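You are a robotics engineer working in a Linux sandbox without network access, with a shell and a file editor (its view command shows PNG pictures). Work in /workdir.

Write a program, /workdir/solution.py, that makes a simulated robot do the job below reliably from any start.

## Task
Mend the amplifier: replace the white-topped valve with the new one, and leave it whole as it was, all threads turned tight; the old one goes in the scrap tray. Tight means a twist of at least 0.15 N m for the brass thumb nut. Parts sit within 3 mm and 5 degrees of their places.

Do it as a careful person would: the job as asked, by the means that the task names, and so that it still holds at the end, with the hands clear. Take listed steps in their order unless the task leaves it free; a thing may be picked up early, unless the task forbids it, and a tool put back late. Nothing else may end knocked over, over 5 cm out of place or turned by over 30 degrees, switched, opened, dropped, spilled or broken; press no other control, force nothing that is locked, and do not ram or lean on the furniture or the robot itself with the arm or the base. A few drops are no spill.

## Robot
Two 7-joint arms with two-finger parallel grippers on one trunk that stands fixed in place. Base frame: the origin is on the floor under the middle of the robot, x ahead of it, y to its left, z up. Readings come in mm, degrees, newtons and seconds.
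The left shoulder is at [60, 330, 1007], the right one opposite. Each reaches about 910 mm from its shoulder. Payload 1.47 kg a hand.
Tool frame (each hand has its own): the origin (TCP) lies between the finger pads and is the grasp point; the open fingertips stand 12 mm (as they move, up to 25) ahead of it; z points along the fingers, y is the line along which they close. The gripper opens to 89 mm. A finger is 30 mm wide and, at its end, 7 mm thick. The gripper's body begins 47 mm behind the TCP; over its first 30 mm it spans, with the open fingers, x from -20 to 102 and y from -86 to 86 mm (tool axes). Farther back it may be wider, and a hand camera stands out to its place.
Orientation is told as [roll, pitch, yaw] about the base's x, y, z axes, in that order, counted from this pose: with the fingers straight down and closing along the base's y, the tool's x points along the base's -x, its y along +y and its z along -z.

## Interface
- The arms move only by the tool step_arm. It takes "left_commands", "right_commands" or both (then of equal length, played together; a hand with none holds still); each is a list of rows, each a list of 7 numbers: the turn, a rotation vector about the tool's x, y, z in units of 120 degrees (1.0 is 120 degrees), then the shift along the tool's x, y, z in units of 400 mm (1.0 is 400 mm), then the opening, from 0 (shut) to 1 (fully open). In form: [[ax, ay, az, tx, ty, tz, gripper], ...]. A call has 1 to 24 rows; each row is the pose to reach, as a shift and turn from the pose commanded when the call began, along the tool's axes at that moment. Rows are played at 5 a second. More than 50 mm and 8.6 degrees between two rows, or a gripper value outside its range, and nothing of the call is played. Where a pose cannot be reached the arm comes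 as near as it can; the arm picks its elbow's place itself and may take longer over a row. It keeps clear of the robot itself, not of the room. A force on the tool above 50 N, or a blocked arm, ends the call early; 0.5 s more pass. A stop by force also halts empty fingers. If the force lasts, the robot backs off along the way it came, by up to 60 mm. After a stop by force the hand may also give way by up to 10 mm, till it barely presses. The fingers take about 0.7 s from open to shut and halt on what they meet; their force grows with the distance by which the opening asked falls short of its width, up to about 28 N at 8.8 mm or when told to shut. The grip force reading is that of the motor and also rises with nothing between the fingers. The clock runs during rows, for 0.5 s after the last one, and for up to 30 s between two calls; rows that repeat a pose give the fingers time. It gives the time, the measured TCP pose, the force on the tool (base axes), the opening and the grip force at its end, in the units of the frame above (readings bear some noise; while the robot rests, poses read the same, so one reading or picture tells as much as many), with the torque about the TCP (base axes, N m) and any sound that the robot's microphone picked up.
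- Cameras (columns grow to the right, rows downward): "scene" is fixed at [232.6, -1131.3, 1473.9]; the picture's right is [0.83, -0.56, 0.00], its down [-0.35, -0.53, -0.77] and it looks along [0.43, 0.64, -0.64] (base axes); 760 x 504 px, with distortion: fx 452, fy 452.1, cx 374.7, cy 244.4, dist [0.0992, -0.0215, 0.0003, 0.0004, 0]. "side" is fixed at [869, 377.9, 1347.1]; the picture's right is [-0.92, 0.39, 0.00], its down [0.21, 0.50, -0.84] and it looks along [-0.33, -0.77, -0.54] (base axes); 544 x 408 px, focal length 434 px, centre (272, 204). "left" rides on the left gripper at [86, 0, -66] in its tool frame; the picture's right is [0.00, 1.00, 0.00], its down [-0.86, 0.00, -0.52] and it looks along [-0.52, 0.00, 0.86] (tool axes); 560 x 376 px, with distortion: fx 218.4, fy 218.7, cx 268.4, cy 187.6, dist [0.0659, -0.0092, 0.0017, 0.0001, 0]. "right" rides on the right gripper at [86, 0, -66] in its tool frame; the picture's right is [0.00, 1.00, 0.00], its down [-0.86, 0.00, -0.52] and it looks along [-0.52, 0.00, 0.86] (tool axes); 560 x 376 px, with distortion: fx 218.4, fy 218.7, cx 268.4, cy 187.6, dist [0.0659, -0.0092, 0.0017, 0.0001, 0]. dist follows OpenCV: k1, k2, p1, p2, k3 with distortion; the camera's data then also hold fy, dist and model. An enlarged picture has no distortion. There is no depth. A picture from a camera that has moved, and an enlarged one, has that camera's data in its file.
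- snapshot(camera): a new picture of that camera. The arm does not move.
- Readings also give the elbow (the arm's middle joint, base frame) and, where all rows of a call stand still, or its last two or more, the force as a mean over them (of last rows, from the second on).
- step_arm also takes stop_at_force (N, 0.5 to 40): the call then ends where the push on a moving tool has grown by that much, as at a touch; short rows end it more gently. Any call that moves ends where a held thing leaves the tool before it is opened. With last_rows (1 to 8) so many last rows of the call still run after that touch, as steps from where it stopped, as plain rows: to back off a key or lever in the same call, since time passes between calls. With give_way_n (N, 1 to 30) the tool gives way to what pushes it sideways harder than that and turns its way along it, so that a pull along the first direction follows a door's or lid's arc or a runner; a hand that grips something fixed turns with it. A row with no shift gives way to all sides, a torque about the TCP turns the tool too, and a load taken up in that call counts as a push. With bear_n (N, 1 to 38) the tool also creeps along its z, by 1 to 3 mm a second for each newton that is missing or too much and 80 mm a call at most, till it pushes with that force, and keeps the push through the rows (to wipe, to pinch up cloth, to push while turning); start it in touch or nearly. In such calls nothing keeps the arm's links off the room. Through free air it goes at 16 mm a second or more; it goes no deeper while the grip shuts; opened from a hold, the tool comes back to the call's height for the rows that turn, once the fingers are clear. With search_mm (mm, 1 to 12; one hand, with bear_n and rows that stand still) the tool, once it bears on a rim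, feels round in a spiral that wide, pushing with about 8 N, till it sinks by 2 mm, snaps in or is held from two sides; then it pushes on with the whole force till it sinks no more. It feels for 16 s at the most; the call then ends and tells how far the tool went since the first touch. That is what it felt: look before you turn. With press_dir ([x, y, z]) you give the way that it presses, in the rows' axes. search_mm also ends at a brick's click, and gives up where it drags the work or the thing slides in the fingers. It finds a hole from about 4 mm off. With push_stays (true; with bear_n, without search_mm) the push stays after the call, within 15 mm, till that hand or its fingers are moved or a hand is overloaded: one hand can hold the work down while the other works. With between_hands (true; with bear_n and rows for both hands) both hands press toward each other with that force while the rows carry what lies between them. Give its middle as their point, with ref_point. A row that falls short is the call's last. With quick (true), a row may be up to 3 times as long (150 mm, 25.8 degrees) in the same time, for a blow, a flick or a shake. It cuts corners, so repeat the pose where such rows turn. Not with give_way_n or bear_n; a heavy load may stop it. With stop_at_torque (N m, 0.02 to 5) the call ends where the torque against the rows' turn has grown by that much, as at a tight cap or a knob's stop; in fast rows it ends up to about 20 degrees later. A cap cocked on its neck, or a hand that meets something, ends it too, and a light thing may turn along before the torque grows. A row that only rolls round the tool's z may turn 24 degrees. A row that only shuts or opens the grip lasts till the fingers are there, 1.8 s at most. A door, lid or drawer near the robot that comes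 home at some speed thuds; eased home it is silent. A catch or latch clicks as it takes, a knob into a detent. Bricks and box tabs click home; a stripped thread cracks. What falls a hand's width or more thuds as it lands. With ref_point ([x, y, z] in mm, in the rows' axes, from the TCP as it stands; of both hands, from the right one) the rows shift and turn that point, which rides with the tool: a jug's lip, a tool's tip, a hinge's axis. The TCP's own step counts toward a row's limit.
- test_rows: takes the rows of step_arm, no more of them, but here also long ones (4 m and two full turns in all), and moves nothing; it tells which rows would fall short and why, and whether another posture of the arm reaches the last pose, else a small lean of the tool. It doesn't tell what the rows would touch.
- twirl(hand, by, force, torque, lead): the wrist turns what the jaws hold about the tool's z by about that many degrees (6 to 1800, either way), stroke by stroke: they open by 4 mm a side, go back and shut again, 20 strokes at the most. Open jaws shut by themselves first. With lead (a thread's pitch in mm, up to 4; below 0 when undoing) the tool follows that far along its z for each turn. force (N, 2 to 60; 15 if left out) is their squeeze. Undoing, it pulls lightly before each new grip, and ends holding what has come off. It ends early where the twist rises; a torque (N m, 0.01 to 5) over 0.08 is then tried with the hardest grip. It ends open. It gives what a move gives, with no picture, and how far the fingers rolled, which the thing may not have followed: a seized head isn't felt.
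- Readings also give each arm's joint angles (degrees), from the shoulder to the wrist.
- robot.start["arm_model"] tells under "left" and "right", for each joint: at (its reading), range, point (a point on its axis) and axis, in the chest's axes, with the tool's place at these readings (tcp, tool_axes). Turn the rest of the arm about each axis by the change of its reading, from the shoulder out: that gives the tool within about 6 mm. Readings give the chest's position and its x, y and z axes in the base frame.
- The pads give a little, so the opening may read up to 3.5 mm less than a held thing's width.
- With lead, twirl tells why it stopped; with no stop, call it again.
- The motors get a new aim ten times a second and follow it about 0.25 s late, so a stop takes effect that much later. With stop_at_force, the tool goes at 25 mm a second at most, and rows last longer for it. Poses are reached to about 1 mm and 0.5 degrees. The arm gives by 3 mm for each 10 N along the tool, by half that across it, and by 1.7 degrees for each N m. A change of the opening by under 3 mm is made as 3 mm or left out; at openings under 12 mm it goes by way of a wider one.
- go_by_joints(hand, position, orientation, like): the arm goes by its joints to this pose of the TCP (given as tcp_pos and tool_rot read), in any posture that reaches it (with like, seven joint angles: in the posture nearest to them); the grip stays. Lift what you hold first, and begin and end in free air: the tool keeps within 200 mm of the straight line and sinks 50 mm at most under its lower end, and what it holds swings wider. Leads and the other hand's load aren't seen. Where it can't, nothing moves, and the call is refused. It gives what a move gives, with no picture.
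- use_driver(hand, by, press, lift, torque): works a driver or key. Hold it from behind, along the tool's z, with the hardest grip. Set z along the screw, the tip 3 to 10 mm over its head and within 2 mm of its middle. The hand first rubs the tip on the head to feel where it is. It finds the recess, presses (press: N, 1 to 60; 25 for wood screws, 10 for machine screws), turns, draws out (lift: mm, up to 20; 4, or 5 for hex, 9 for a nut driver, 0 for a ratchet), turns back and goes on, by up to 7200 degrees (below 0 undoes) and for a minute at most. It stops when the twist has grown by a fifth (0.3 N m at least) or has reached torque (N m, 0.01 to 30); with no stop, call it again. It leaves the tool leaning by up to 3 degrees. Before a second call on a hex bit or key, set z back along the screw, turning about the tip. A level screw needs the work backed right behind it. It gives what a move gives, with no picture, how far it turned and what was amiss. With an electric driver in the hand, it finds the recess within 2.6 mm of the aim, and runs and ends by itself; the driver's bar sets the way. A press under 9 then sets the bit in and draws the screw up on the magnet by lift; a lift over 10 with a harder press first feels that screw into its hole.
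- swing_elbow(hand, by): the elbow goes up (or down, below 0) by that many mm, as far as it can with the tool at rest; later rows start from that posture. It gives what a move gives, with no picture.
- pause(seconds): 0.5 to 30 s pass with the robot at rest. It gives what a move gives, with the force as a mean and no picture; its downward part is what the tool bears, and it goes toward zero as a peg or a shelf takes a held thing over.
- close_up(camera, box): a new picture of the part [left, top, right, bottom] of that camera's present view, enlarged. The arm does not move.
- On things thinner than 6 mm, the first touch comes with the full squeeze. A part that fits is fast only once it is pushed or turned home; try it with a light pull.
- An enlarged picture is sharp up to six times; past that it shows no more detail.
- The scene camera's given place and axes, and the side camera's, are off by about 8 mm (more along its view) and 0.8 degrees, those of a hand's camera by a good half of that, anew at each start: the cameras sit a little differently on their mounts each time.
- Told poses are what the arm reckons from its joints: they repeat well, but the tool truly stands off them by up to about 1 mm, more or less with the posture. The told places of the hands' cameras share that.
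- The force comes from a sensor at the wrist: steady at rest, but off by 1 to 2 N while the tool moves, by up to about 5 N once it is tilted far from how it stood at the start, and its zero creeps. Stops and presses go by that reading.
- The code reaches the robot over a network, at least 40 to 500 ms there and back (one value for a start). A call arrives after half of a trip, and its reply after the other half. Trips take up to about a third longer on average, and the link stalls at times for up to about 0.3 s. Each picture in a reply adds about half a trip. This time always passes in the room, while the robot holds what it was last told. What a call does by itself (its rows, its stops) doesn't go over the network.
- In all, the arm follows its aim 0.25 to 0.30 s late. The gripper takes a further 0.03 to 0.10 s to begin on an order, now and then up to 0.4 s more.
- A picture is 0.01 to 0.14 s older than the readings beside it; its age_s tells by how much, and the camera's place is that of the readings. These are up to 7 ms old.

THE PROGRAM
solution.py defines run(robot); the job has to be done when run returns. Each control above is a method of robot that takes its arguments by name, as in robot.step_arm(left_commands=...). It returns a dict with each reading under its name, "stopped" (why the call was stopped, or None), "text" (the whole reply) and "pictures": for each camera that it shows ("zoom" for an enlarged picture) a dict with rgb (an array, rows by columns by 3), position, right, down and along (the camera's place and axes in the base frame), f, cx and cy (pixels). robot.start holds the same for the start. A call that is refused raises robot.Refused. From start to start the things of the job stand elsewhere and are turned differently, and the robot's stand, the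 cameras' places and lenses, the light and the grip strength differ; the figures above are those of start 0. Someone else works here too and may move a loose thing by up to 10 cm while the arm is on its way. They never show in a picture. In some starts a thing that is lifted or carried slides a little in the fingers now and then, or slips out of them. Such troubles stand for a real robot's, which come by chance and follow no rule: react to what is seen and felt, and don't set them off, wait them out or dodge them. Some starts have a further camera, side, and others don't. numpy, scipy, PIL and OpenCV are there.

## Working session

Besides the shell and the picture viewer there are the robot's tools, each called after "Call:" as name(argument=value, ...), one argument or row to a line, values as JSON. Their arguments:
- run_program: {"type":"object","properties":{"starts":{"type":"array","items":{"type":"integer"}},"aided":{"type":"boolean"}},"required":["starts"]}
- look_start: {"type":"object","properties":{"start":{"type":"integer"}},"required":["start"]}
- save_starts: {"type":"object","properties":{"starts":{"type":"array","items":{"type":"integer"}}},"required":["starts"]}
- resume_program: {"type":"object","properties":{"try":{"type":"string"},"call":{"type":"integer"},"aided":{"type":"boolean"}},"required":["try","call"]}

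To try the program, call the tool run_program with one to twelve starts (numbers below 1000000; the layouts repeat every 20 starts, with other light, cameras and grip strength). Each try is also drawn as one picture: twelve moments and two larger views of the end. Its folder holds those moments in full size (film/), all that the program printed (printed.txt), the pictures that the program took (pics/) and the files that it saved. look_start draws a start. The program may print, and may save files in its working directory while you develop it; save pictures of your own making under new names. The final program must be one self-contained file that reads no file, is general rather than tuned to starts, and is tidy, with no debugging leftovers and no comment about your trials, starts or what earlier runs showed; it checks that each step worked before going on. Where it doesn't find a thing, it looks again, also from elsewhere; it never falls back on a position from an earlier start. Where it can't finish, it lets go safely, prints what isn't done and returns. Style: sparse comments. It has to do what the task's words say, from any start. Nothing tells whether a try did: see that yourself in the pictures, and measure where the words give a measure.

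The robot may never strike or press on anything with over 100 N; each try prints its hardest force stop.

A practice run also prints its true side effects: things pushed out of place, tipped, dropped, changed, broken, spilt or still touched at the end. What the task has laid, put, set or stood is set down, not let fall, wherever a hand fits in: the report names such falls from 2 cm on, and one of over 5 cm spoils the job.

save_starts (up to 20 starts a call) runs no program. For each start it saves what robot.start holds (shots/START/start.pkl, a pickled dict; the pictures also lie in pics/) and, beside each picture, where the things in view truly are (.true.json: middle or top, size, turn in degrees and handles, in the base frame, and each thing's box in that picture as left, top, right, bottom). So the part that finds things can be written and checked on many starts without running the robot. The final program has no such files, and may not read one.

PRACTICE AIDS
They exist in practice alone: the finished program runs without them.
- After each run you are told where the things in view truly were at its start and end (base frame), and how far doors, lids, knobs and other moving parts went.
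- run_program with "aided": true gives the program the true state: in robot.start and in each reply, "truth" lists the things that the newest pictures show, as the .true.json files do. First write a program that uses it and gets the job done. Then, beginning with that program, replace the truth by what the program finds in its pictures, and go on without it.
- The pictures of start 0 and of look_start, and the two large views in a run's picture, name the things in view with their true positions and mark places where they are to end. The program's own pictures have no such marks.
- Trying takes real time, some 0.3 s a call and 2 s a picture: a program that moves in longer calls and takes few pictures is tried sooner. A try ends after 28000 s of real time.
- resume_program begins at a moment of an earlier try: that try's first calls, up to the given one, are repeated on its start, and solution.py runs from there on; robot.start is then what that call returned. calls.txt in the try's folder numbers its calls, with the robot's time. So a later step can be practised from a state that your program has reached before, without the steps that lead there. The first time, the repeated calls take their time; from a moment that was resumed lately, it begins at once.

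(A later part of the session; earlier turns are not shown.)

```bash
cd /workdir; cat src/00* src/10_geometry.py src/20_arm.py src/30_view.py
```

```text
"""Replace the white-topped valve of a valve amplifier. Lengths are in mm, angles in degrees."""
import collections
import copy
import functools
import itertools

import cv2
import numpy as np
from scipy.spatial.transform import Rotation

X, Y, Z = np.eye(3)
BENCH = 740.0
JAWS = 88.8
NOTHING = np.zeros((0, 4))


class Setback(Exception):
    """A step did not work."""


# ---------------------------------------------------------------- poses (4 x 4, often stacked)

def unit(v):
    return v / np.maximum(np.linalg.norm(v, axis=-1, keepdims=True), 1e-9)


def shift(v):
    v = np.asarray(v, float)
    T = np.tile(np.eye(4), v.shape[:-1] + (1, 1))
    T[..., :3, 3] = v
    return T


def turn(rotvec):
    v = np.asarray(rotvec, float)
    T = np.tile(np.eye(4), v.shape[:-1] + (1, 1))
    T[..., :3, :3] = Rotation.from_rotvec(v.reshape(-1, 3), degrees=True).as_matrix().reshape(v.shape + (3,))
    return T


def about(axis, angle):
    return turn(np.multiply.outer(np.asarray(angle, float), axis))


def up(height):
    return shift(np.multiply.outer(np.asarray(height, float), Z))


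def flat(x, y, z, yaw=0.0):
    return shift(np.stack(np.broadcast_arrays(x, y, z), -1)) @ about(Z, yaw)


def inv(T):
    return np.linalg.inv(T)


def pos(T):
    return T[..., :3, 3]


def apply(T, points):
    return np.asarray(points, float) @ np.swapaxes(T[..., :3, :3], -1, -2) + pos(T)[..., None, :]


def rotvec(T):
    return Rotation.from_matrix(T[:3, :3]).as_rotvec(degrees=True)


def azimuth(v):
    return np.degrees(np.arctan2(v[..., 1], v[..., 0]))


def yaw_of(T):
    return azimuth(T[..., :3, 0])


def slant(T):
    return np.degrees(np.arccos(np.clip(T[..., 2, 2], -1, 1)))


def wrap(angle):
    return (angle + 180) % 360 - 180


def gap(A, B):
    return np.linalg.norm(pos(A) - pos(B), axis=-1)


def turned(T, rotvec_, centre):
    """T turned about a point, in the base's axes."""
    return shift(centre) @ turn(rotvec_) @ shift(-np.asarray(centre)) @ T


def swing(A, B):
    return np.linalg.norm(rotvec(inv(A) @ B))


def between(A, B, shares):
    shares = np.asarray(shares, float)[:, None]
    return shift(shares * (pos(B) - pos(A))) @ A @ turn(shares * rotvec(inv(A) @ B))


def back(T, distance):
    """A tool pose drawn back along the fingers."""
    return T @ up(-np.asarray(distance, float))


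def ring(radius, height, angles):
    a = np.radians(angles)
    return np.stack(np.broadcast_arrays(radius * np.cos(a), radius * np.sin(a), height), -1)


def grid(*axes):
    return [a.ravel() for a in np.meshgrid(*axes, indexing="ij")]


def lattice(xs, ys, zs):
    return np.stack(grid(xs, ys, zs), -1).astype(float)


def circle(step):
    return np.arange(-180., 180, step)


DOWN = about(Y, 180)


# ---------------------------------------------------------------- the arms

def tip_reach(opening):
    return np.sqrt(55 ** 2 - (opening / 2 - 9) ** 2) - 29.8


def hand_balls(opening):
    """Balls (x, y, z, radius) that cover fingers, gripper and camera, in the tool frame."""
    tip = tip_reach(opening)
    balls = [(0, 0, -125, 60), (0, 0, -180, 58), (86, 0, -74, 27), (62, 0, -115, 25)]
    for side in (-1, 1):
        balls += [(0, side * 24, -84, 32), (0, side * (opening / 4 + 31), tip / 2 - 76, 19)]
        for back, out, r in ((3.5, 3.5, 3.5), (13, 4.5, 4.5), (23, 6, 6), (33, 8, 8), (45, 14, 11), (59, 23, 13)):
            balls += [(x * (17 - r), side * (opening / 2 + out), tip - back, r) for x in (-1, 0, 1)]
    return np.array(balls)


def placed(T, balls):
    centres = apply(T, balls[:, :3])
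    return np.concatenate([centres, np.broadcast_to(balls[:, 3:], centres.shape[:-1] + (1,))], -1)


def clearance(balls, prisms):
    """Least distance from balls to prisms: (x, y, yaw, half length, half width, corner radius, top)."""
    least = np.full(balls.shape[:-1], 1000.0)
    for x, y, yaw, hx, hy, r, top in prisms:
        c, s = np.cos(np.radians(yaw)), np.sin(np.radians(yaw))
        dx, dy = balls[..., 0] - x, balls[..., 1] - y
        side = np.hypot(np.maximum(abs(c * dx + s * dy) - hx, 0), np.maximum(abs(c * dy - s * dx) - hy, 0)) - r
        least = np.minimum(least, np.hypot(np.maximum(side, 0), np.maximum(balls[..., 2] - top, 0)))
    return (least - balls[..., 3]).min(-1)


def headroom(balls):
    return (balls[..., 2] - balls[..., 3]).min(-1) - BENCH


class Chain:
    """Kinematics of one arm; solved with the elbow in the arm's upright plane."""

    def __init__(self, model, chest):
        self.limits = np.array(model["range"], float)
        self.points = np.array(model["point"]) + chest
        self.axes = unit(np.array(model["axis"]))
        self.tool = shift(np.array(model["tcp"]) + chest)
        self.tool[:3, :3] = Rotation.from_matrix(np.array(model["tool_axes"]).T).as_matrix()
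        links = self.links(-np.array(model["at"]))
        self.points = np.array([apply(T, [p])[0] for T, p in zip(links, self.points)])
        self.axes = np.round([T[:3, :3] @ a for T, a in zip(links, self.axes)])
        self.tool = links[-1] @ self.tool
        self.shoulder = self.points[0]

    def links(self, q):
        T, out = np.eye(4), []
        for i in range(7):
            T = T @ shift(self.points[i]) @ about(self.axes[i], q[..., i]) @ shift(-self.points[i])
            out.append(T)
        return out

    def place(self, q):
        """The tool's pose, and balls that cover forearm and wrist."""
        links = self.links(q)
        elbow, wrist, knuckle = (apply(links[i], self.points[i:i + 1]) for i in (3, 5, 6))
        centres = np.concatenate([elbow + k * (wrist - elbow) for k in (0, .3, .6, 1)] + [knuckle], -2)
        radii = np.broadcast_to(np.array([[85], [70], [75], [80], [62.]]), centres.shape[:-1] + (1,))
        return links[-1] @ self.tool, np.concatenate([centres, radii], -1)

    def solve(self, T):
        """Joint angles for stacked poses, and a cost of each posture (infinite if out of reach)."""
        upper, fore = self.points[3] - self.shoulder, self.points[5] - self.points[3]
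        offset = pos(self.tool) - self.points[5]
        a, b = np.linalg.norm(upper), np.linalg.norm(fore)
        z, p = T[..., :3, 2], pos(T) - self.shoulder
        hinge = unit(np.cross(z, np.cross(np.cross(Z, p - offset[2] * z), z)))
        for _ in range(14):
            wrist = p - offset[2] * z - offset[0] * np.cross(hinge, z)
            out, far = unit(wrist * [1, 1, 0]), np.linalg.norm(wrist, axis=-1)
            bend = np.arccos(np.clip((far ** 2 - a * a - b * b) / (2 * a * b), -1, 1))
            lift = np.arccos(wrist[..., 2] / far) - np.arctan2(b * np.sin(bend), a + b * np.cos(bend))
            pitch = (lift + bend - np.arctan2(fore[0], fore[2]))[..., None]
            forearm, normal = out * np.sin(pitch) + Z * np.cos(pitch), np.cross(Z, out)
            step = np.cross(z, forearm)
            miss = np.sum(hinge * forearm, -1)
            step = unit(step * np.sign(np.sum(step * hinge, -1, keepdims=True)))
            used, hinge = hinge, unit(hinge + .6 * step * np.minimum(1, 30 * abs(miss))[..., None])

        def angle(u, v, axis):
            return np.arctan2(np.sum(np.cross(u, v) * axis, -1), np.sum(u * v, -1))

        q2 = lift - np.arctan2(upper[0], upper[2])
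        q = np.degrees(np.stack([np.arctan2(out[..., 1], out[..., 0]), q2, 0 * q2, pitch[..., 0] - q2,
                                 angle(normal, used, forearm), angle(forearm, z, used),
                                 angle(used, -T[..., :3, 1], z)], -1)) * self.axes.sum(-1)
        room = np.minimum(q - self.limits[:, 0], self.limits[:, 1] - q).min(-1)
        fine = (far < a + b - 5) & (far > 230) & (abs(miss) < .01) & (room > 22) & (q[..., 1] > -65)
        cost = (np.maximum(far - (a + b - 45), 0) / 25) ** 2 + (q[..., 6] / 150) ** 4 + (q[..., 4] / 90) ** 2
        return q, np.where(fine, cost + np.exp(-(q[..., 5] / 15) ** 2), np.inf)

# ---------------------------------------------------------------- pictures

CAMERA = shift([86.2, 0, -65.8]) @ about(Y, -31.15) @ about(Z, 90)


def ramp(value, low, high):
    return np.clip((value - low) / (high - low), 0, 1)


def sample(image, uv):
    flat_uv = uv.reshape(-1, 2).astype(np.float32)
    padded = np.resize(flat_uv, (-(-len(flat_uv) // 1024), 1024, 2))
    values = cv2.remap(image, padded, None, cv2.INTER_LINEAR, borderMode=cv2.BORDER_REPLICATE)
    return values.reshape(-1, *image.shape[2:])[:len(flat_uv)].reshape(uv.shape[:-1] + image.shape[2:])


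def hidden(points, eye, balls):
    """Which points lie behind one of the balls."""
    rays, centres = points - eye, balls[:, :3] - eye
    along = unit(rays) @ centres.T
    return ((np.sum(centres ** 2, -1) - along ** 2 < balls[:, 3] ** 2) & (along > 0)
            & (along < np.linalg.norm(rays, axis=-1, keepdims=True))).any(-1)


class View:
    """A picture with its camera; a hand's camera is corrected by what is known of its mount."""

    def __init__(self, picture, hand=None):
        self.rgb = picture["rgb"]
        self.size = np.array(self.rgb.shape[1::-1])
        self.focal = np.array([picture["f"], picture.get("fy", picture["f"])])
        self.centre = np.array([picture["cx"], picture["cy"]])
        self.dist = picture.get("dist", np.zeros(5))
        self.told = shift(picture["position"])
        self.told[:3, :3] = Rotation.from_matrix(
            np.array([picture["right"], picture["down"], picture["along"]]).T).as_matrix()
        self.hand, self.blurred, self.blockers = hand, {}, NOTHING
        self.clear = np.zeros(self.rgb.shape[:2], np.uint8)
        self.clear[2:-2, 2:-2] = 1
        if hand:
            hand.offsets.append(pos(hand.pose) - pos(self.told @ inv(CAMERA)))
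            self.bias = np.mean(hand.offsets, 0)
            self.blockers = placed(self.tool, hand.load)
            self.hide_fingers(self.tool, hand.opening, 1 if hand.calibrated else 4)

    @property
    def tool(self):
        return shift(self.bias) @ self.told @ inv(CAMERA)

    @property
    def pose(self):
        return self.tool @ self.hand.camera if self.hand else self.told

    def pixels(self, points):
        T = self.pose
        p = (points - pos(T)) @ T[:3, :3]
        x, y = np.moveaxis(p[..., :2] / np.maximum(p[..., 2:], 1e-3), -1, 0)
        k1, k2, p1, p2, k3 = self.dist
        r = np.minimum(x * x + y * y, 3)
        bent = [x * k + 2 * p1 * x * y + p2 * (r + 2 * x * x), y * k + p1 * (r + 2 * y * y) + 2 * p2 * x * y]
        return np.clip(self.centre + self.focal * np.stack(bent, -1), -9999, 9999)

    def hide_fingers(self, tool, opening, spare=1):
        tip = tip_reach(opening)
        parts = [[(x, y, z) for x in (-40, 25) for y in (-70, 70) for z in (-47, -60)]]
        for side in (-1, 1):
            parts.append([(x * (16 + spare), side * (opening / 2 + out), tip - depth) for x in (-1, 1) for depth, out in
                          ((-spare, -spare), (-spare, 6 + spare), (45, -spare), (45, 14 + spare))])
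            parts.append([(x * 15, side * y, z) for x in (-1, 1) for y, z in
                          ((opening / 2 + 2, tip - 45), (opening / 2 + 28, tip - 48), (15, -60), (65, -60))])
        for part in parts:
            uv = self.pixels(apply(tool, part))
            cv2.fillConvexPoly(self.clear, cv2.convexHull(uv.astype(np.int32)), 0)

    def sees(self, points):
        return (sample(self.clear, self.pixels(points)) > 0) & ~hidden(points, pos(self.pose), self.blockers)

    def through_load(self):
        view = copy.copy(self)
        view.blockers = NOTHING
        return view

    def smooth(self, width):
        width = round(width, 1)
        if width not in self.blurred:
            self.blurred = {width: cv2.GaussianBlur(self.rgb.astype(np.float32), (0, 0), width)}
        return self.blurred[width]

    def colours(self):
        """Maps of how much each pixel is of a kind, judged against the grey-blue of the bench."""
        small = self.smooth(3)[::6, ::6].reshape(-1, 3) + 4
        small = small[small.mean(1) >= np.percentile(small.mean(1), 45)]
        blueness = small[:, 2] / small[:, 0]
        bench = np.median(small[blueness >= np.percentile(blueness, 80)], 0)
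        log = np.log((self.smooth(.8) + 10) / (bench + 6))
        red, yellow, light = log[..., 0] - log[..., 1], log[..., 1] - log[..., 2], log.mean(-1)
        return {
            "red": ramp(red, .2, .45) * ramp(red - yellow, 0, .2),
            "brass": ramp(yellow, .35, .65) * ramp(yellow - red, 0, .2),
            "wood": ramp(yellow, .12, .22) * ramp(yellow, .8, .6) * ramp(red, .45, .3) * ramp(light, -.45, -.15),
            "blue": ramp(yellow, -.1, -.3),
            "dark": ramp(light, -.35, -.75),
            "paper": ramp(light, .1, .3) * ramp(abs(yellow), .22, .15),
            "bench": ramp(abs(red + yellow), .17, .09) * ramp(light, -.55, -.3) * ramp(light, .4, .25),
        }


def overhead(views, kind, x, y, z, grow=0):
    """The share of the views in which each place of a level grid is of this kind."""
    points = np.stack(np.broadcast_arrays(x, y, z), -1)
    total, count = 0, .01
    for view in views:
        seen = view.sees(points)
        values = sample(view.colours[kind], view.pixels(points)) * seen
        total = total + cv2.dilate(values, np.ones((2 * grow + 1,) * 2)) * seen
        count = count + seen
    return (total / np.maximum(count, min(len(views), 1.5))).astype(np.float32)


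def around(point, radius):
    return point[0] - radius, point[0] + radius, point[1] - radius, point[1] + radius


def seek(views, patches, yaws, area=(50, 1150, -1100, 900), step=5, avoid=()):
    """The level pose at which patches of (kind, places, weight, slack) fit best, and the score of that."""
    x, y = np.meshgrid(np.arange(area[0], area[1], step), np.arange(area[2], area[3], step), indexing="ij")
    scores, layers = np.zeros((len(yaws),) + x.shape, np.float32), {}
    pad = int(max(np.linalg.norm(places[:, :2], axis=1).max() for _, places, _, _ in patches) / step) + 2
    for kind, places, weight, slack in patches:
        for place, cells in zip(places, np.swapaxes(apply(about(Z, yaws), places), 0, 1)):
            key = kind, place[2], slack
            if key not in layers:
                layers[key] = np.pad(overhead(views, kind, x, y, BENCH + place[2], int(slack / step + .5)), pad)
            for score, (i, j) in zip(scores, np.round(cells[:, :2] / step).astype(int) + pad):
                score += weight / len(places) * layers[key][i:i + x.shape[0], j:j + x.shape[1]]
    scores[:, clearance(np.stack([x, y, 0 * x, 0 * x], -1)[..., None, :], avoid) <= 0] = -9
    k, i, j = np.unravel_index(scores.argmax(), scores.shape)
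    return flat(x[i, j], y[i, j], BENCH, yaws[k]), scores.max() / sum(max(p[2], 0) for p in patches)

cat: 'src/00*': No such file or directory
```

```bash
cd /workdir; cat src/32_edges.py src/40_things.py
```

```text
# ---------------------------------------------------------------- fitting outlines to pictures
# An outline has a row per point: place (3), direction (3), and +1 or -1 if its inside is lighter or darker.

def arc(x, y, z, radius, light=0, angles=np.arange(0, 360, 15)):
    return np.c_[ring(radius, z, angles) + [x, y, 0], ring(1, 0, np.add(angles, 90)), np.full(len(angles), light)]


def stroke(a, b, light=0, spacing=5):
    a, b = np.array(a, float), np.array(b, float)
    count = int(np.linalg.norm(b - a) / spacing) + 2
    points = np.linspace(a, b, count + 2)[1:-1]
    return np.c_[points, np.tile(unit(b - a), (count, 1)), np.full(count, light)]


def flanks(eye, radius, z0, z1, light=0, spacing=2):
    """The two edges of an upright cylinder, seen from eye."""
    half = np.degrees(np.arccos(min(radius / max(np.hypot(*eye[:2]), 1e-6), 1)))
    low, high = (ring(radius, z, azimuth(eye) + np.array([half, -half])) for z in (z0, z1))
    return np.vstack([stroke(low[0], high[0], light, spacing), stroke(high[1], low[1], light, spacing)])


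def rim(eye, z, radius, side=0, light=0):
    """The near (side 0) or far (side 180) half of a cylinder's rim."""
    return arc(0, 0, z, radius, light, azimuth(eye) + side + np.arange(-72, 73, 8.))


def dome(eye, z, radius):
    ray = eye - z * Z
    across = unit(np.cross(ray, X + .01 * Y))
    axes = np.array([across, np.cross(unit(ray), across), unit(ray)])
    sine = radius / np.linalg.norm(ray)
    rows = arc(0, 0, radius * sine, radius * np.sqrt(1 - sine ** 2), 0, np.arange(0, 360, 8.))
    rows = np.c_[rows[:, :3] @ axes + z * Z, rows[:, 3:6] @ axes, rows[:, 6]]
    return rows[rows[:, 2] > z - 3]


def frame(x0, x1, y0, y1, z, light=0, spacing=5):
    corners = [(x0, y0, z), (x1, y0, z), (x1, y1, z), (x0, y1, z)]
    return np.vstack([stroke(a, b, light, spacing) for a, b in zip(corners, corners[1:] + corners[:1])])


class Trace:
    """An outline as one picture should show it."""

    def __init__(self, view, outline, T):
        rows = outline(apply(inv(T), [pos(view.pose)])[0])
        rows = rows[view.sees(apply(T, rows[:, :3]))]
        self.view, self.points, self.light = view, rows[:, :3], rows[:, 6]
        along = unit(view.pixels(apply(T, rows[:, :3] + .1 * rows[:, 3:6])) - self.pixels(T))
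        self.normal = along[:, ::-1] * [1, -1]
        self.scale = view.focal[0] / ((apply(T, self.points) - pos(view.pose)) @ view.pose[:3, 2])

    def pixels(self, T):
        return self.view.pixels(apply(T, self.points))

    def strength(self, uv, image, width):
        slope = sample(image, uv + width * self.normal) - sample(image, uv - width * self.normal)
        return np.where(self.light, np.maximum(self.light * slope.mean(-1), 0), np.sqrt((slope ** 2).mean(-1)))

    def score(self, T, blur):
        """How well stacked poses lie on edges that are about blur mm wide."""
        width = max(blur * np.median(self.scale) / 2, .8)
        return np.tanh(self.strength(self.pixels(T), self.view.smooth(width), width) / 14).mean(-1)

    def match(self, T, reach):
        """Finds the edge across each point, within reach mm."""
        uv, steps = self.pixels(T), np.linspace(-1, 1, 33)[:, None]
        width = max(.15 * np.median(self.scale), .9)
        offsets = steps * np.maximum(reach * self.scale, 2)
        s = self.strength(uv + offsets[..., None] * self.normal, self.view.smooth(width), width)
        peak = (s[1:-1] >= s[:-2]) & (s[1:-1] > s[2:])
        k, i = (np.sqrt(s[1:-1]) * peak * (1 - .6 * steps[1:-1] ** 2)).argmax(0) + 1, np.arange(len(uv))
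        a, b, c = s[k - 1, i], s[k, i], s[k + 1, i]
        found = offsets[k, i] + (offsets[1] - offsets[0]) * (c - a) / np.maximum(4 * b - 2 * a - 2 * c, 1e-6)
        self.weight = peak[k - 1, i] * np.clip((b - 3) / 8, 0, 1)
        self.found = uv + np.where(self.weight > 0, found, 0)[:, None] * self.normal

    def misses(self, T):
        return np.sum((self.pixels(T) - self.found) * self.normal, -1) / self.scale

    def support(self, T, tolerance=.6):
        return np.sum(self.weight * (abs(self.misses(T)) < tolerance)) / max(len(self.points), 1)


def solve_pose(traces, place, p, spread, noise):
    """Robust fit of the numbers that place() turns into a pose; spread is how far each is likely to be off 0."""
    def misses(p):
        T = place(p)
        return np.concatenate([t.misses(T) for t in traces])

    trust = np.concatenate([t.weight for t in traces])
    for _ in range(4):
        r = misses(p)
        J = np.array([misses(p + d) - r for d in np.eye(len(p)) * .01]).T * 100
        step = np.zeros(len(p))
        for _ in range(5):
            w = trust / (1 + ((r + J @ step) / noise) ** 2) ** 2 / (4 * noise) ** 2
            step = -np.linalg.solve(J.T * w @ J + np.diag(spread ** -2.), J.T * w @ r + p / spread ** 2)
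        p = p + step
    return p


def scan(view, outline, T, shifts, turns, blur):
    """The best few poses among these shifts and turns of T, given in its own axes."""
    found = []
    for base in T @ turns:
        trace, poses = Trace(view, outline, base), shift(shifts @ T[:3, :3].T) @ base
        if len(trace.points) > 8:
            scores = trace.score(poses, blur)
            found.append((scores.max(), poses[scores.argmax()]))
    return [pose for _, pose in sorted(found, key=lambda f: -f[0])[:3]]


def refine(view, outline, T, spread, reaches=(2, 1.2, .8)):
    """Fits T by those shifts and turns whose spread is not 0; gives it with the share of edges met."""
    spread = np.array(spread, float)
    free = np.eye(6)[spread > 0]

    def place(p):
        return T @ shift((p @ free)[:3]) @ turn((p @ free)[3:])

    p = np.zeros(len(free))
    for reach in reaches:
        trace = Trace(view, outline, place(p))
        if len(trace.points) <= 8:
            return T, 0
        trace.match(place(p), reach)
        p = solve_pose([trace], place, p, free @ spread, reach / 2.5)
    return place(p), trace.support(place(p))


def locate(view, outline, T, spread):
    """Searches for an outline within the spread (three shifts, three turns) of T, in its own axes."""
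    step = max(max(spread[:3]) / 8, .8)
    angle = np.degrees(1.5 * step / np.linalg.norm(outline(500 * Z)[:, :3], axis=1).max())
    spans = [size * np.arange(-int(s / size), int(s / size) + 1) for s, size in zip(spread, [step] * 3 + [angle] * 3)]
    guesses = scan(view, outline, T, lattice(*spans[:3]), turn(lattice(*spans[3:])), step)
    fits = [refine(view, outline, guess, spread, (max(2 * step, 2), 2, 1.2, .8)) for guess in guesses]
    return max(fits, key=lambda fit: fit[1], default=(T, 0))


# ---------------------------------------------------------------- the things
# Patches are (kind, places, weight, slack), placed from a thing's middle and from the bench.

def grip(lean, height, depth, roll=0):
    """A tool pose that closes across a thing's z axis at a height, the tips reaching depth past that place."""
    return up(height) @ about(Y, -np.asarray(lean)) @ about(Z, np.add(roll, 180)) @ DOWN @ up(np.add(depth, -24.6))


class Thing:
    """Its pose is kept relative to a parent: another thing, a hand, or None for the room."""
    resting = np.eye(4)
    least_support, viewing = .4, 170
    IN_HAND = np.eye(4)[None]

    def __init__(self, name):
        self.name, self.parent, self.offset, self.sure = name, None, None, False

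    @property
    def pose(self):
        return self.offset if self.parent is None else self.parent.pose @ self.offset

    def put(self, pose, parent=None):
        self.parent, self.offset = parent, pose if parent is None else inv(parent.pose) @ pose

    def mount(self, parent, home):
        self.parent, self.offset, self.home, self.sure = parent, home, home.copy(), True

    def box(self, x, y, half_x, half_y, radius, top):
        x, y, top = apply(self.pose, [[x, y, top]])[0]
        return x, y, yaw_of(self.pose), half_x, half_y, radius, top

    def prisms(self):
        return [(x, y, 0, 0, 0, r, z + r) for x, y, z, r in placed(self.pose, self.balls)]

    def extent(self, margin):
        points = apply(self.pose, self.outline(500 * Z)[:, :3])
        return (points[:, None] + ring(margin, 0, circle(45))).reshape(-1, 3)

    def spread(self, reach):
        return reach, reach, 0, 0, 0, min(reach, 12)

    def fit(self, view, reach):
        return locate(view, self.outline, self.pose, self.spread(reach))

    def fit_held(self, view, spread):
        """Its place in the fingers, sought along the tool's axes."""
        def outline(eye):
            rows = self.outline(apply(inv(self.offset), [eye])[0])
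            return np.c_[apply(self.offset, rows[:, :3]), rows[:, 3:6] @ self.offset[:3, :3].T, rows[:, 6]]

        T, support = locate(view.through_load(), outline, view.tool, spread)
        return inv(view.tool) @ T @ self.offset, support

    def shuns(self, other):
        """Whether it cannot lie where the other stands."""
        return not (isinstance(self, Holder) or isinstance(other, Holder)) or isinstance(other, (Amplifier, Tray))

    def guesses(self, spot):
        return [spot @ self.resting]

    def layings(self, spots, costs):
        """Poses in which it is let go to rest on these spots, and their costs."""
        return spots @ self.resting, costs

    def settled(self, laying):
        return laying


class Amplifier(Thing):
    """Its x points to the front panel, its y along the row of valves."""
    turns = circle(4)
    least_support = .35
    patches = [("brass", lattice([40], [-82, 82], [160]), 1.5, 8),
               ("blue", lattice([-50], [-18, 24], [82]), 1, 8),
               ("dark", lattice([40], [-60, -36, -12, 12], [145]), .5, 0),
               ("dark", lattice([-48], [-115, -80, 80, 110], [95]), .7, 0),
               ("red", lattice([85], [-120, -60, 0, 50], [30]), .7, 5),
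               ("red", lattice([-48, 40], [-110, 0, 110], [30]), -.5, 0),
               ("wood", lattice([-48, 40], [-110, 0, 110], [30]), -1, 0)]

    def outline(self, eye):
        return np.vstack([arc(-49.8, y, 102.4, 12.2, 1) for y in (-18, 24)]
                         + [arc(40, y, 96.5, r, light) for y in (-127.8, 127.8) for r, light in ((4.55, -1), (10.2, 1))]
                         + [frame(-70.45, -28.5, -133.9, -50.3, 115.1, 0, 14), frame(-65.1, -28.4, 60.1, 131.7, 105.5, 0, 14)])

    def spread(self, reach):
        return reach, reach, 0, 0, 0, reach / 2

    def fit(self, view, reach):
        """One picture tells less than the four that placed it, so only a clear move counts."""
        pose, support = super().fit(view, reach)
        return self.pose if gap(pose, self.pose) < 3 and swing(pose, self.pose) < 1.5 else pose, support

    def prisms(self):
        return [self.box(*box) for box in (
            (0, 0, 86, 151, 0, 53), (95, 88, 10, 34, 0, 43), (-49, -95, 38, 44, 0, 118), (-45, 94, 33, 38, 0, 112),
            (-50, 3, 0, 21, 15, 105), (40, -128, 0, 0, 11, 98), (40, 128, 0, 0, 11, 98),
            (40, -82, 0, 0, 5.5, 161), (40, 82, 0, 0, 5.5, 161))]


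class Socket(Thing):
    """Its origin is the middle of the valve that it takes."""

    def outline(self, eye):
        return np.vstack([rim(eye, -36, 17, 0, 1), arc(0, 0, -36, 4.45, -1, np.arange(45, 320, 20))]
                         + [arc(*ring(8.73, -36, angle), 1.28, -1, circle(60)) for angle in circle(45) + 22.5])

    def spread(self, reach):
        return 4, 4, 0, 0, 0, 0

    def prisms(self):
        return [self.box(0, 0, 0, 0, 17, -36)]


class Leaflet(Thing):
    turns = circle(4)
    patches = [("paper", np.vstack([lattice([90 - .7 * z], ys, [z]) for z in (10, 120, 250)]), weight, slack)
               for ys, weight, slack in (([-200, -100, 0, 100, 200], 1, 5), ([-235, 235], -.7, 0))]
    patches += [("paper", lattice([120], [-180, -90, 0, 90, 180], [0]), -.5, 0)]

    def prisms(self):
        return [self.box(-5 - .35 * z, 0, 105 - .35 * z, 220, 15, z + 45) for z in range(0, 265, 45)]


class Tray(Thing):
    turns, viewing = np.arange(0, 180, 6.), 220
    patches = [("red", lattice([-45, 0, 45], [-58, -20, 20, 58], [20]), 1, 0),
               ("red", lattice([-68, 68], [-50, 0, 50], [20]), -.3, 0),
               ("red", lattice([-35, 35], [-83, 83], [20]), -.2, 0)]

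    def outline(self, eye):
        rows = np.vstack([frame(-55, 55, -70, 70, 30, 0, 8), frame(-52, 52, -67, 67, 30, 0, 8)])
        return rows[(abs(rows[:, 0]) < 45) | (abs(rows[:, 1]) < 60)]

    def prisms(self):
        return ([self.box(x, 0, 0, 68, 3, 31) for x in (-53.5, 53.5)]
                + [self.box(0, y, 53, 0, 3, 31) for y in (-68.5, 68.5)] + [self.box(0, 0, 55, 70, 0, 4)])

    def beds(self):
        """Where a valve can lie in it, and what each place costs."""
        x, y, yaw = grid([-14, 0, 14], [-8, 0, 8], circle(15))
        beds = flat(x, y, 4, yaw)
        slack = ([36, 51] - abs(apply(beds, [[-35, 0, 0], [35, 0, 0]])[..., :2])).min((1, 2))
        return beds[slack > 7], 6 * np.exp(-slack[slack > 7] / 8)


class Holder(Thing):
    turns = np.arange(0, 90, 10.)
    patches = [("wood", np.vstack([ring(25, 12, circle(90)), ring(38, 12, circle(90) + 45)]), 1, 0),
               ("wood", ring(62, 12, circle(30)), -1.5, 0),
               ("bench", ring(62, 12, circle(30)), .5, 0)]

    def outline(self, eye):
        return np.vstack([arc(0, 0, 24, 11.4, -1), arc(0, 0, 24, 24.07), frame(-35, 35, -35, 35, 7.4)])

    def prisms(self):
        return [self.box(0, 0, 35, 35, 0, 8), self.box(0, 0, 0, 0, 24.5, 24)]


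class Nut(Thing):
    """Its origin is the middle of its underside."""
    width, gape = 23.4, 34
    least_support, viewing, height = .5, 150, 0
    turns, headings = np.zeros(1), circle(45)
    balls = np.array([[0, 0, 6.5, 12.5]])
    patches = [("bench", ring(5, 9, circle(90)), -1, 0),
               ("brass", ring(6, 11, circle(90)), .6, 0),
               ("bench", ring(30, 6, circle(45)), 1, 0)]

    def outline(self, eye):
        return np.vstack([arc(0, 0, 13, 3.3, -1), rim(eye, 13, 11.5), rim(eye, 13, 11.5, 180), rim(eye, 3.4, 11.5)])

    def spread(self, reach):
        return reach, reach, 0, 0, 0, 0

    def prisms(self):
        return [self.box(0, 0, 0, 0, 12, 13)]

    def places(self):
        return self.pose @ about(Z, circle(15))

    def grips(self):
        lean = np.array([0, 4, 8, 12, 20.])
        a = np.radians(lean)
        return grip(lean, 8, (6.1 - 15 * np.sin(a)) / np.cos(a)), lean / 4


class Bar(Thing):
    """Its origin is the middle of its top, its y runs along it."""
    width, gape = 39, 58
    resting, viewing = up(12), 190
    turns, headings = np.arange(0, 180, 5.), circle(15)
    balls = np.array([[x, y, -6, 11] for x in (-11, 11) for y in np.linspace(-89, 89, 9)])
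    patches = [("bench", lattice([-11, 11], [-88, -60, -12, 12, 60, 88], [12]), -1, 0),
               ("dark", lattice([-11, 11], [-88, -60, -12, 12, 60, 88], [12]), .5, 0),
               ("bench", np.vstack([lattice([-38, 38], [-70, 0, 70], [6]), lattice([0], [-115, 115], [6])]), 1, 0)]

    def outline(self, eye):
        return np.vstack([frame(-19.5, 19.5, -98, 98, 0)] + [arc(0, y, 0, 9) for y in (-36, 36)]
                         + [arc(0, y, 0, 3.5, 0, circle(30)) for y in (-82, 82)])

    def prisms(self):
        return [self.box(0, 0, 19.5, 98, 0, 0)]

    def places(self):
        return self.pose[None]

    def grips(self):
        spin, lean, roll = grid([90, -90], [0, 10, 20], [0, 180])
        return about(Z, spin) @ grip(lean, 0, 10.5 - .22 * lean, roll), lean / 4


class Valve(Thing):
    """Its z runs from the pins to the dome; once it is keyed, its x points through the red stripe."""
    width, gape = 29.5, 43
    keyed = propped = False
    resting = up(15.3) @ about(Y, 91.3)
    turns, headings = circle(15), circle(30)
    balls = np.array([[0, 0, z, r] for z, r in ((-39, 11), (-26, 18), (-8, 15), (6, 15), (20, 15), (34.6, 15))])
    patches = [("bench", lattice([-26, -13, 0, 13, 26, 39], [-6, 6], [16]), -1, 0),
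               ("dark", lattice([-26, 39], [-6, 6], [16]), 1, 3),
               ("red", lattice([-26], [-6, 6], [20]), .4, 0),
               ("bench", np.vstack([lattice([-30, 0, 30], [-38, 38], [16]), lattice([-70, 70], [0], [16])]), 1, 0)]

    @property
    def upright(self):
        return slant(self.pose) < 45

    def outline(self, eye):
        rows = np.vstack([flanks(eye, 15.95, -35, -16, 0, 1.5), flanks(eye, 14.46, -12, 33, 0, 3),
                          rim(eye, -35.75, 15.95), rim(eye, -15.8, 15.95)])
        return np.vstack([rows[~hidden(rows[:, :3], eye, self.balls[2:] - [0, 0, 0, .8])], dome(eye, 34.6, 14.5)])

    def spread(self, reach):
        if self.upright:
            return reach, reach, 0, 1, 1, 0
        return 5 * self.propped, reach, reach, 1.5 * reach, 4 * self.propped, 0

    def places(self):
        return self.pose @ about(Z, circle(15) if self.upright and not self.keyed else [0])

    def grips(self):
        if self.keyed:
            spin, lean = grid(circle(6), [0, 8, 16, 24, 32, 42])
            return about(Z, spin) @ grip(lean, 24, 16 - lean / 6), lean / 6 + (abs(spin) > 56)
        if self.upright:
            lean, roll = grid([0, 10, 20, 30, -10, -20, -30], [0])
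            return grip(lean, 24, 16 - abs(lean) / 6, roll), abs(lean) / 15
        lean, height, roll = grid([35, 45, 55, 65, 78, 90, 110, 130], [-27, 4, 16, 26], [0, 180])
        a = np.radians(lean)
        return grip(lean, height, (12 - 15 * abs(np.cos(a))) / np.sin(a), roll), abs(height - 4) / 20 + 20 / lean

    def guesses(self, spot):
        return spot @ about(Z, [0, 180]) @ self.resting

    def layings(self, spots, costs):
        tilts = np.array([91.3, 78, 70, 62])
        poses = spots[:, None] @ shift([-35.75, 0, 0]) @ about(Y, tilts) @ shift([-15.95, 0, 35.75])
        return poses.reshape(-1, 4, 4), np.add.outer(costs, (91.3 - tilts) / 12).ravel()

    def settled(self, laying):
        return laying @ shift([15.95, 0, -35.75]) @ about(Y, -slant(laying)) @ shift([35.75, 0, 0]) @ self.resting

    def stripe(self, view):
        """The angle from its x at which the red stripe shows, or None."""
        angles = azimuth(apply(inv(self.pose), [pos(view.pose)])[0]) + np.arange(-76, 76, .5)
        points = apply(self.pose, ring(15.95, np.arange(-32, -18.)[:, None], angles))
        rgb = np.log(sample(view.smooth(1), view.pixels(points)) + 8)
        red = np.median((rgb[..., 0] - rgb[..., 1]) * view.through_load().sees(points), 0)
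        band = np.flatnonzero(red > (red.max() + np.median(red)) / 2)
        if red.max() - np.median(red) > .4 and 20 < len(band) <= np.ptp(band) + 1 < 46 and 0 < band[0] < len(red) - 46:
            return wrap(angles[band].mean())
        return None
```

```bash
cd /workdir; cat src/50_hand.py
```

```text
# ---------------------------------------------------------------- moving a hand

HOVER = 45


class Hand:
    def __init__(self, robot, name, obstacles):
        self.robot, self.name, self.obstacles = robot, name, obstacles
        self.chain = Chain(robot.start["arm_model"][name], np.array(robot.start["chest position"]))
        self.camera, self.calibrated, self.offsets = CAMERA, False, []
        self.held = None
        self.read(robot.start)
        self.aim, self.jaws = self.pose, JAWS

    @property
    def load(self):
        return placed(self.held.offset, self.held.balls) if self.held else NOTHING

    def read(self, reply):
        def reading(key):
            return np.array(reply[f"{self.name}_{key}"], float)

        self.pose = shift(reading("tcp_pos"))
        self.pose[:3, :3] = Rotation.from_euler("xyz", reading("tool_rot"), degrees=True).as_matrix() @ DOWN[:3, :3]
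        self.force, self.torque = reading("contact_force"), reading("wrist_torque")
        self.opening, self.joints = float(reading("opening")), reading("joint angles")
        self.stopped, self.text = reply.get("stopped") or "", reply.get("text") or ""

    def play(self, poses, jaws=None, **options):
        """Runs through absolute poses; tells whether the rows ran to their end."""
        jaws = np.broadcast_to(self.jaws if jaws is None else jaws, len(poses))
        for first in range(0, len(poses), 24):
            rows, last = [], np.zeros(3)
            for T, width in zip(poses[first:first + 24], jaws[first:]):
                step = inv(self.aim) @ T
                v = rotvec(step)
                last = min(v, v - 360 * unit(v), key=lambda w: np.linalg.norm(w - last))
                rows.append([float(x) for x in (*last / 120, *pos(step) / 400, width / JAWS)])
            self.read(self.robot.step_arm(**{f"{self.name}_commands": rows}, **options))
            self.jaws = width
            self.aim = self.pose if self.stopped or "bear_n" in options else T
            if self.stopped:
                return False
        return True

    def line(self, goal, step=45, jaws=None, **options):
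        count = int(max(gap(self.aim, goal) / step, swing(self.aim, goal) / 8)) + 1
        return self.play(between(self.aim, goal, np.arange(1, count + 1) / count), jaws, **options)

    def glide(self, goal, step=45, **options):
        """A straight move that begins in free air, and so can make up for a drifted aim."""
        self.true_aim()
        return self.line(goal, step, **options)

    def true_aim(self):
        drift = inv(self.aim) @ self.pose
        move, spin = pos(drift), rotvec(drift)
        self.aim = self.aim @ shift(move * (abs(move) > .7)) @ turn(spin * (abs(spin) > .35))

    def set_jaws(self, width):
        self.play([self.aim] * 2, width)

    def rest(self):
        self.play([self.aim] * 2)

    def snapshot(self):
        reply = self.robot.snapshot(camera=self.name)
        return View(reply["pictures"][self.name], self)

    def lens(self):
        """What the camera would take in from here."""
        lens = View(self.robot.start["pictures"][self.name])
        lens.told, lens.blockers = self.pose @ self.camera, placed(self.pose, self.load)
        lens.hide_fingers(self.pose, self.opening)
        return lens

    def close_up(self, points):
        """An enlarged picture of these points."""
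        lens = self.lens()
        uv = np.clip(lens.pixels(points), 0, lens.size)
        half = max(np.ptp(uv[:, 0]) / 2, np.ptp(uv[:, 1]) * .75, 47) * np.array([1, 2 / 3])
        half = np.minimum(half, lens.size / 2)
        middle = np.clip((uv.min(0) + uv.max(0)) / 2, half, lens.size - half)
        reply = self.robot.close_up(camera=self.name, box=[int(round(x)) for x in (*middle - half, *middle + half)])
        return View(reply["pictures"]["zoom"], self)

    def room(self, T, q, opening, prisms, load=NOTHING):
        """Clearance of hand, arm and load from things, and from the bench."""
        balls = np.concatenate([placed(T, np.vstack([hand_balls(opening), load])), self.chain.place(q)[1]], -2)
        return clearance(balls, prisms), headroom(balls)

    def rate(self, T, opening, prisms, margin=.5, load=NOTHING):
        """What stacked poses cost; infinite where they are out of reach or come too near to something."""
        q, cost = self.chain.solve(T)
        fine = np.isfinite(cost)
        if fine.any():
            room, height = self.room(T[fine], q[fine], opening, prisms, load)
            cost[fine] += np.where(np.minimum(room, height) > margin, 4 * np.exp(-room / 8), np.inf)
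        return cost

    def access(self, T, opening, prisms):
        """The same for poses that must also be reached from behind and from above."""
        cost = self.rate(T, opening, prisms)
        for hover in (back(T, HOVER), up(HOVER) @ T):
            fine = np.isfinite(cost)
            if fine.any():
                cost[fine] += self.rate(hover[fine], opening, prisms, 4) / 4
        return cost

    def vantages(self, point, distance, tilt, bearing, prisms):
        """Poses that show a point from about this tilt and bearing, the best first."""
        bearings, tilts, rolls = grid(bearing + circle(20), np.arange(0, 71, 10), circle(20))
        eyes = shift(point) @ about(Z, bearings) @ about(Y, tilts) @ about(Z, rolls) @ up(distance)
        T = eyes @ DOWN @ inv(CAMERA)
        cost = (self.rate(T, self.opening, prisms, 26, self.load) + slant(T @ DOWN) / 30
                + slant(inv(about(Z, bearing) @ about(Y, tilt)) @ eyes) / 12)
        return T[np.argsort(cost)[:min(np.isfinite(cost).sum(), 8)]]

    def face(self, point, distance, tilt=0, bearing=0):
        for T in self.vantages(point, distance, tilt, bearing, self.obstacles(self)):
            if self.travel(T, insist=False):
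                return True
        return False

    def overlook(self, hover, points):
        """Goes to a pose beside the hover from which neither fingers nor load hide the points."""
        offsets = lattice([-70, -35, 0, 35, 70], [-70, -35, 0, 35, 70], [0, 15, 45])
        T = shift(offsets) @ hover
        seen = self.lens().sees(apply(self.pose @ inv(T), points)).mean(-1)
        cost = self.rate(T, self.opening, self.obstacles(self), 12, self.load) / 4 - 8 * np.minimum(seen, .85)
        cost += np.linalg.norm(offsets, axis=1) / 50
        self.travel(T[cost.argmin()] if cost.min() < np.inf else hover)

    def park(self):
        self.travel(shift(self.chain.shoulder + [290, 0, 140]) @ about(Z, 180) @ DOWN)

    def line_is_free(self, A, B, prisms, margin):
        T = between(A, B, np.linspace(0, 1, 9))
        q, cost = self.chain.solve(T)
        if not np.isfinite(cost[1:]).all() or abs(np.diff(q[1:], axis=0)).max() > 25:
            return False
        room = np.minimum(*self.room(T, q, self.opening, prisms, self.load))
        return room[1:].min() >= min(margin, room[0] - .5, room[-1] - .5)

    def stages(self, T, prisms):
        """Poses in free air that a straight move joins to T, with their joint angles and costs."""
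        found = []
        for height in (0, 35, 70, 110, 160, 220):
            offsets = np.vstack([[0, 0, height], ring(70, height, np.arange(0, 360, 45)),
                                 unit((self.chain.shoulder - pos(T)) * [1, 1, 0]) * 150 + height * Z])
            S = shift(offsets) @ T
            q, cost = self.chain.solve(S)
            room = np.minimum(*self.room(S, q, self.opening, prisms, self.load))
            cost = np.where(room > 22, cost * 5 + np.hypot(*offsets[:, :2].T) + height, np.inf)
            best = (i for i in np.argsort(cost) if cost[i] < np.inf and self.line_is_free(T, S[i], prisms, 6))
            found += [(S[i], q[i], cost[i]) for i in itertools.islice(best, 3)]
        return found

    def travel(self, goal, insist=True):
        """Goes to a pose in free air, clear of all that is known; tells whether there was a way."""
        if gap(self.pose, goal) < 1.5 and swing(self.pose, goal) < 1:
            return True
        prisms = self.obstacles(self)
        near = gap(self.pose, goal) < 260 and swing(self.pose, goal) < 60 and abs(self.joints[2]) < 20
        if not (near and self.line_is_free(self.pose, goal, prisms, 12) or self.detour(goal, prisms)):
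            if insist:
                raise Setback(f"there is no free way for the {self.name} hand")
            return False
        if not self.stopped and (gap(self.pose, goal) > 1.5 or swing(self.pose, goal) > 1):
            self.glide(goal)
        if self.stopped or gap(self.pose, goal) > 4:
            raise Setback(f"the {self.name} hand did not get where it was sent")
        return True

    def detour(self, goal, prisms):
        starts = self.stages(self.pose, prisms) or [(self.pose, self.joints, 0)]
        pairs = sorted(itertools.product(starts, self.stages(goal, prisms)), key=lambda p: p[0][2] + p[1][2])
        for (A, qa, _), (B, qb, _) in pairs:
            path = np.linspace(self.joints if gap(A, self.pose) < 1 else qa, qb, 25)
            if np.min(self.room(self.chain.place(path)[0], path, self.opening, prisms, self.load)) > 18:
                if gap(A, self.pose) < 1 or self.glide(A):
                    self.by_joints(B, qb)
                return True
        return False

    def by_joints(self, goal, q, splits=2):
        angles = Rotation.from_matrix((goal @ DOWN)[:3, :3]).as_euler("xyz", degrees=True)
        try:
            self.read(self.robot.go_by_joints(hand=self.name, position=pos(goal).tolist(),
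                                              orientation=angles.tolist(), like=q.tolist()))
        except self.robot.Refused:
            if not splits:
                raise
            halfway = (self.joints + q) / 2
            self.by_joints(self.chain.place(halfway)[0], halfway, splits - 1)
            if not self.stopped:
                self.by_joints(goal, q, splits - 1)
        self.aim = self.pose if self.stopped else goal
```

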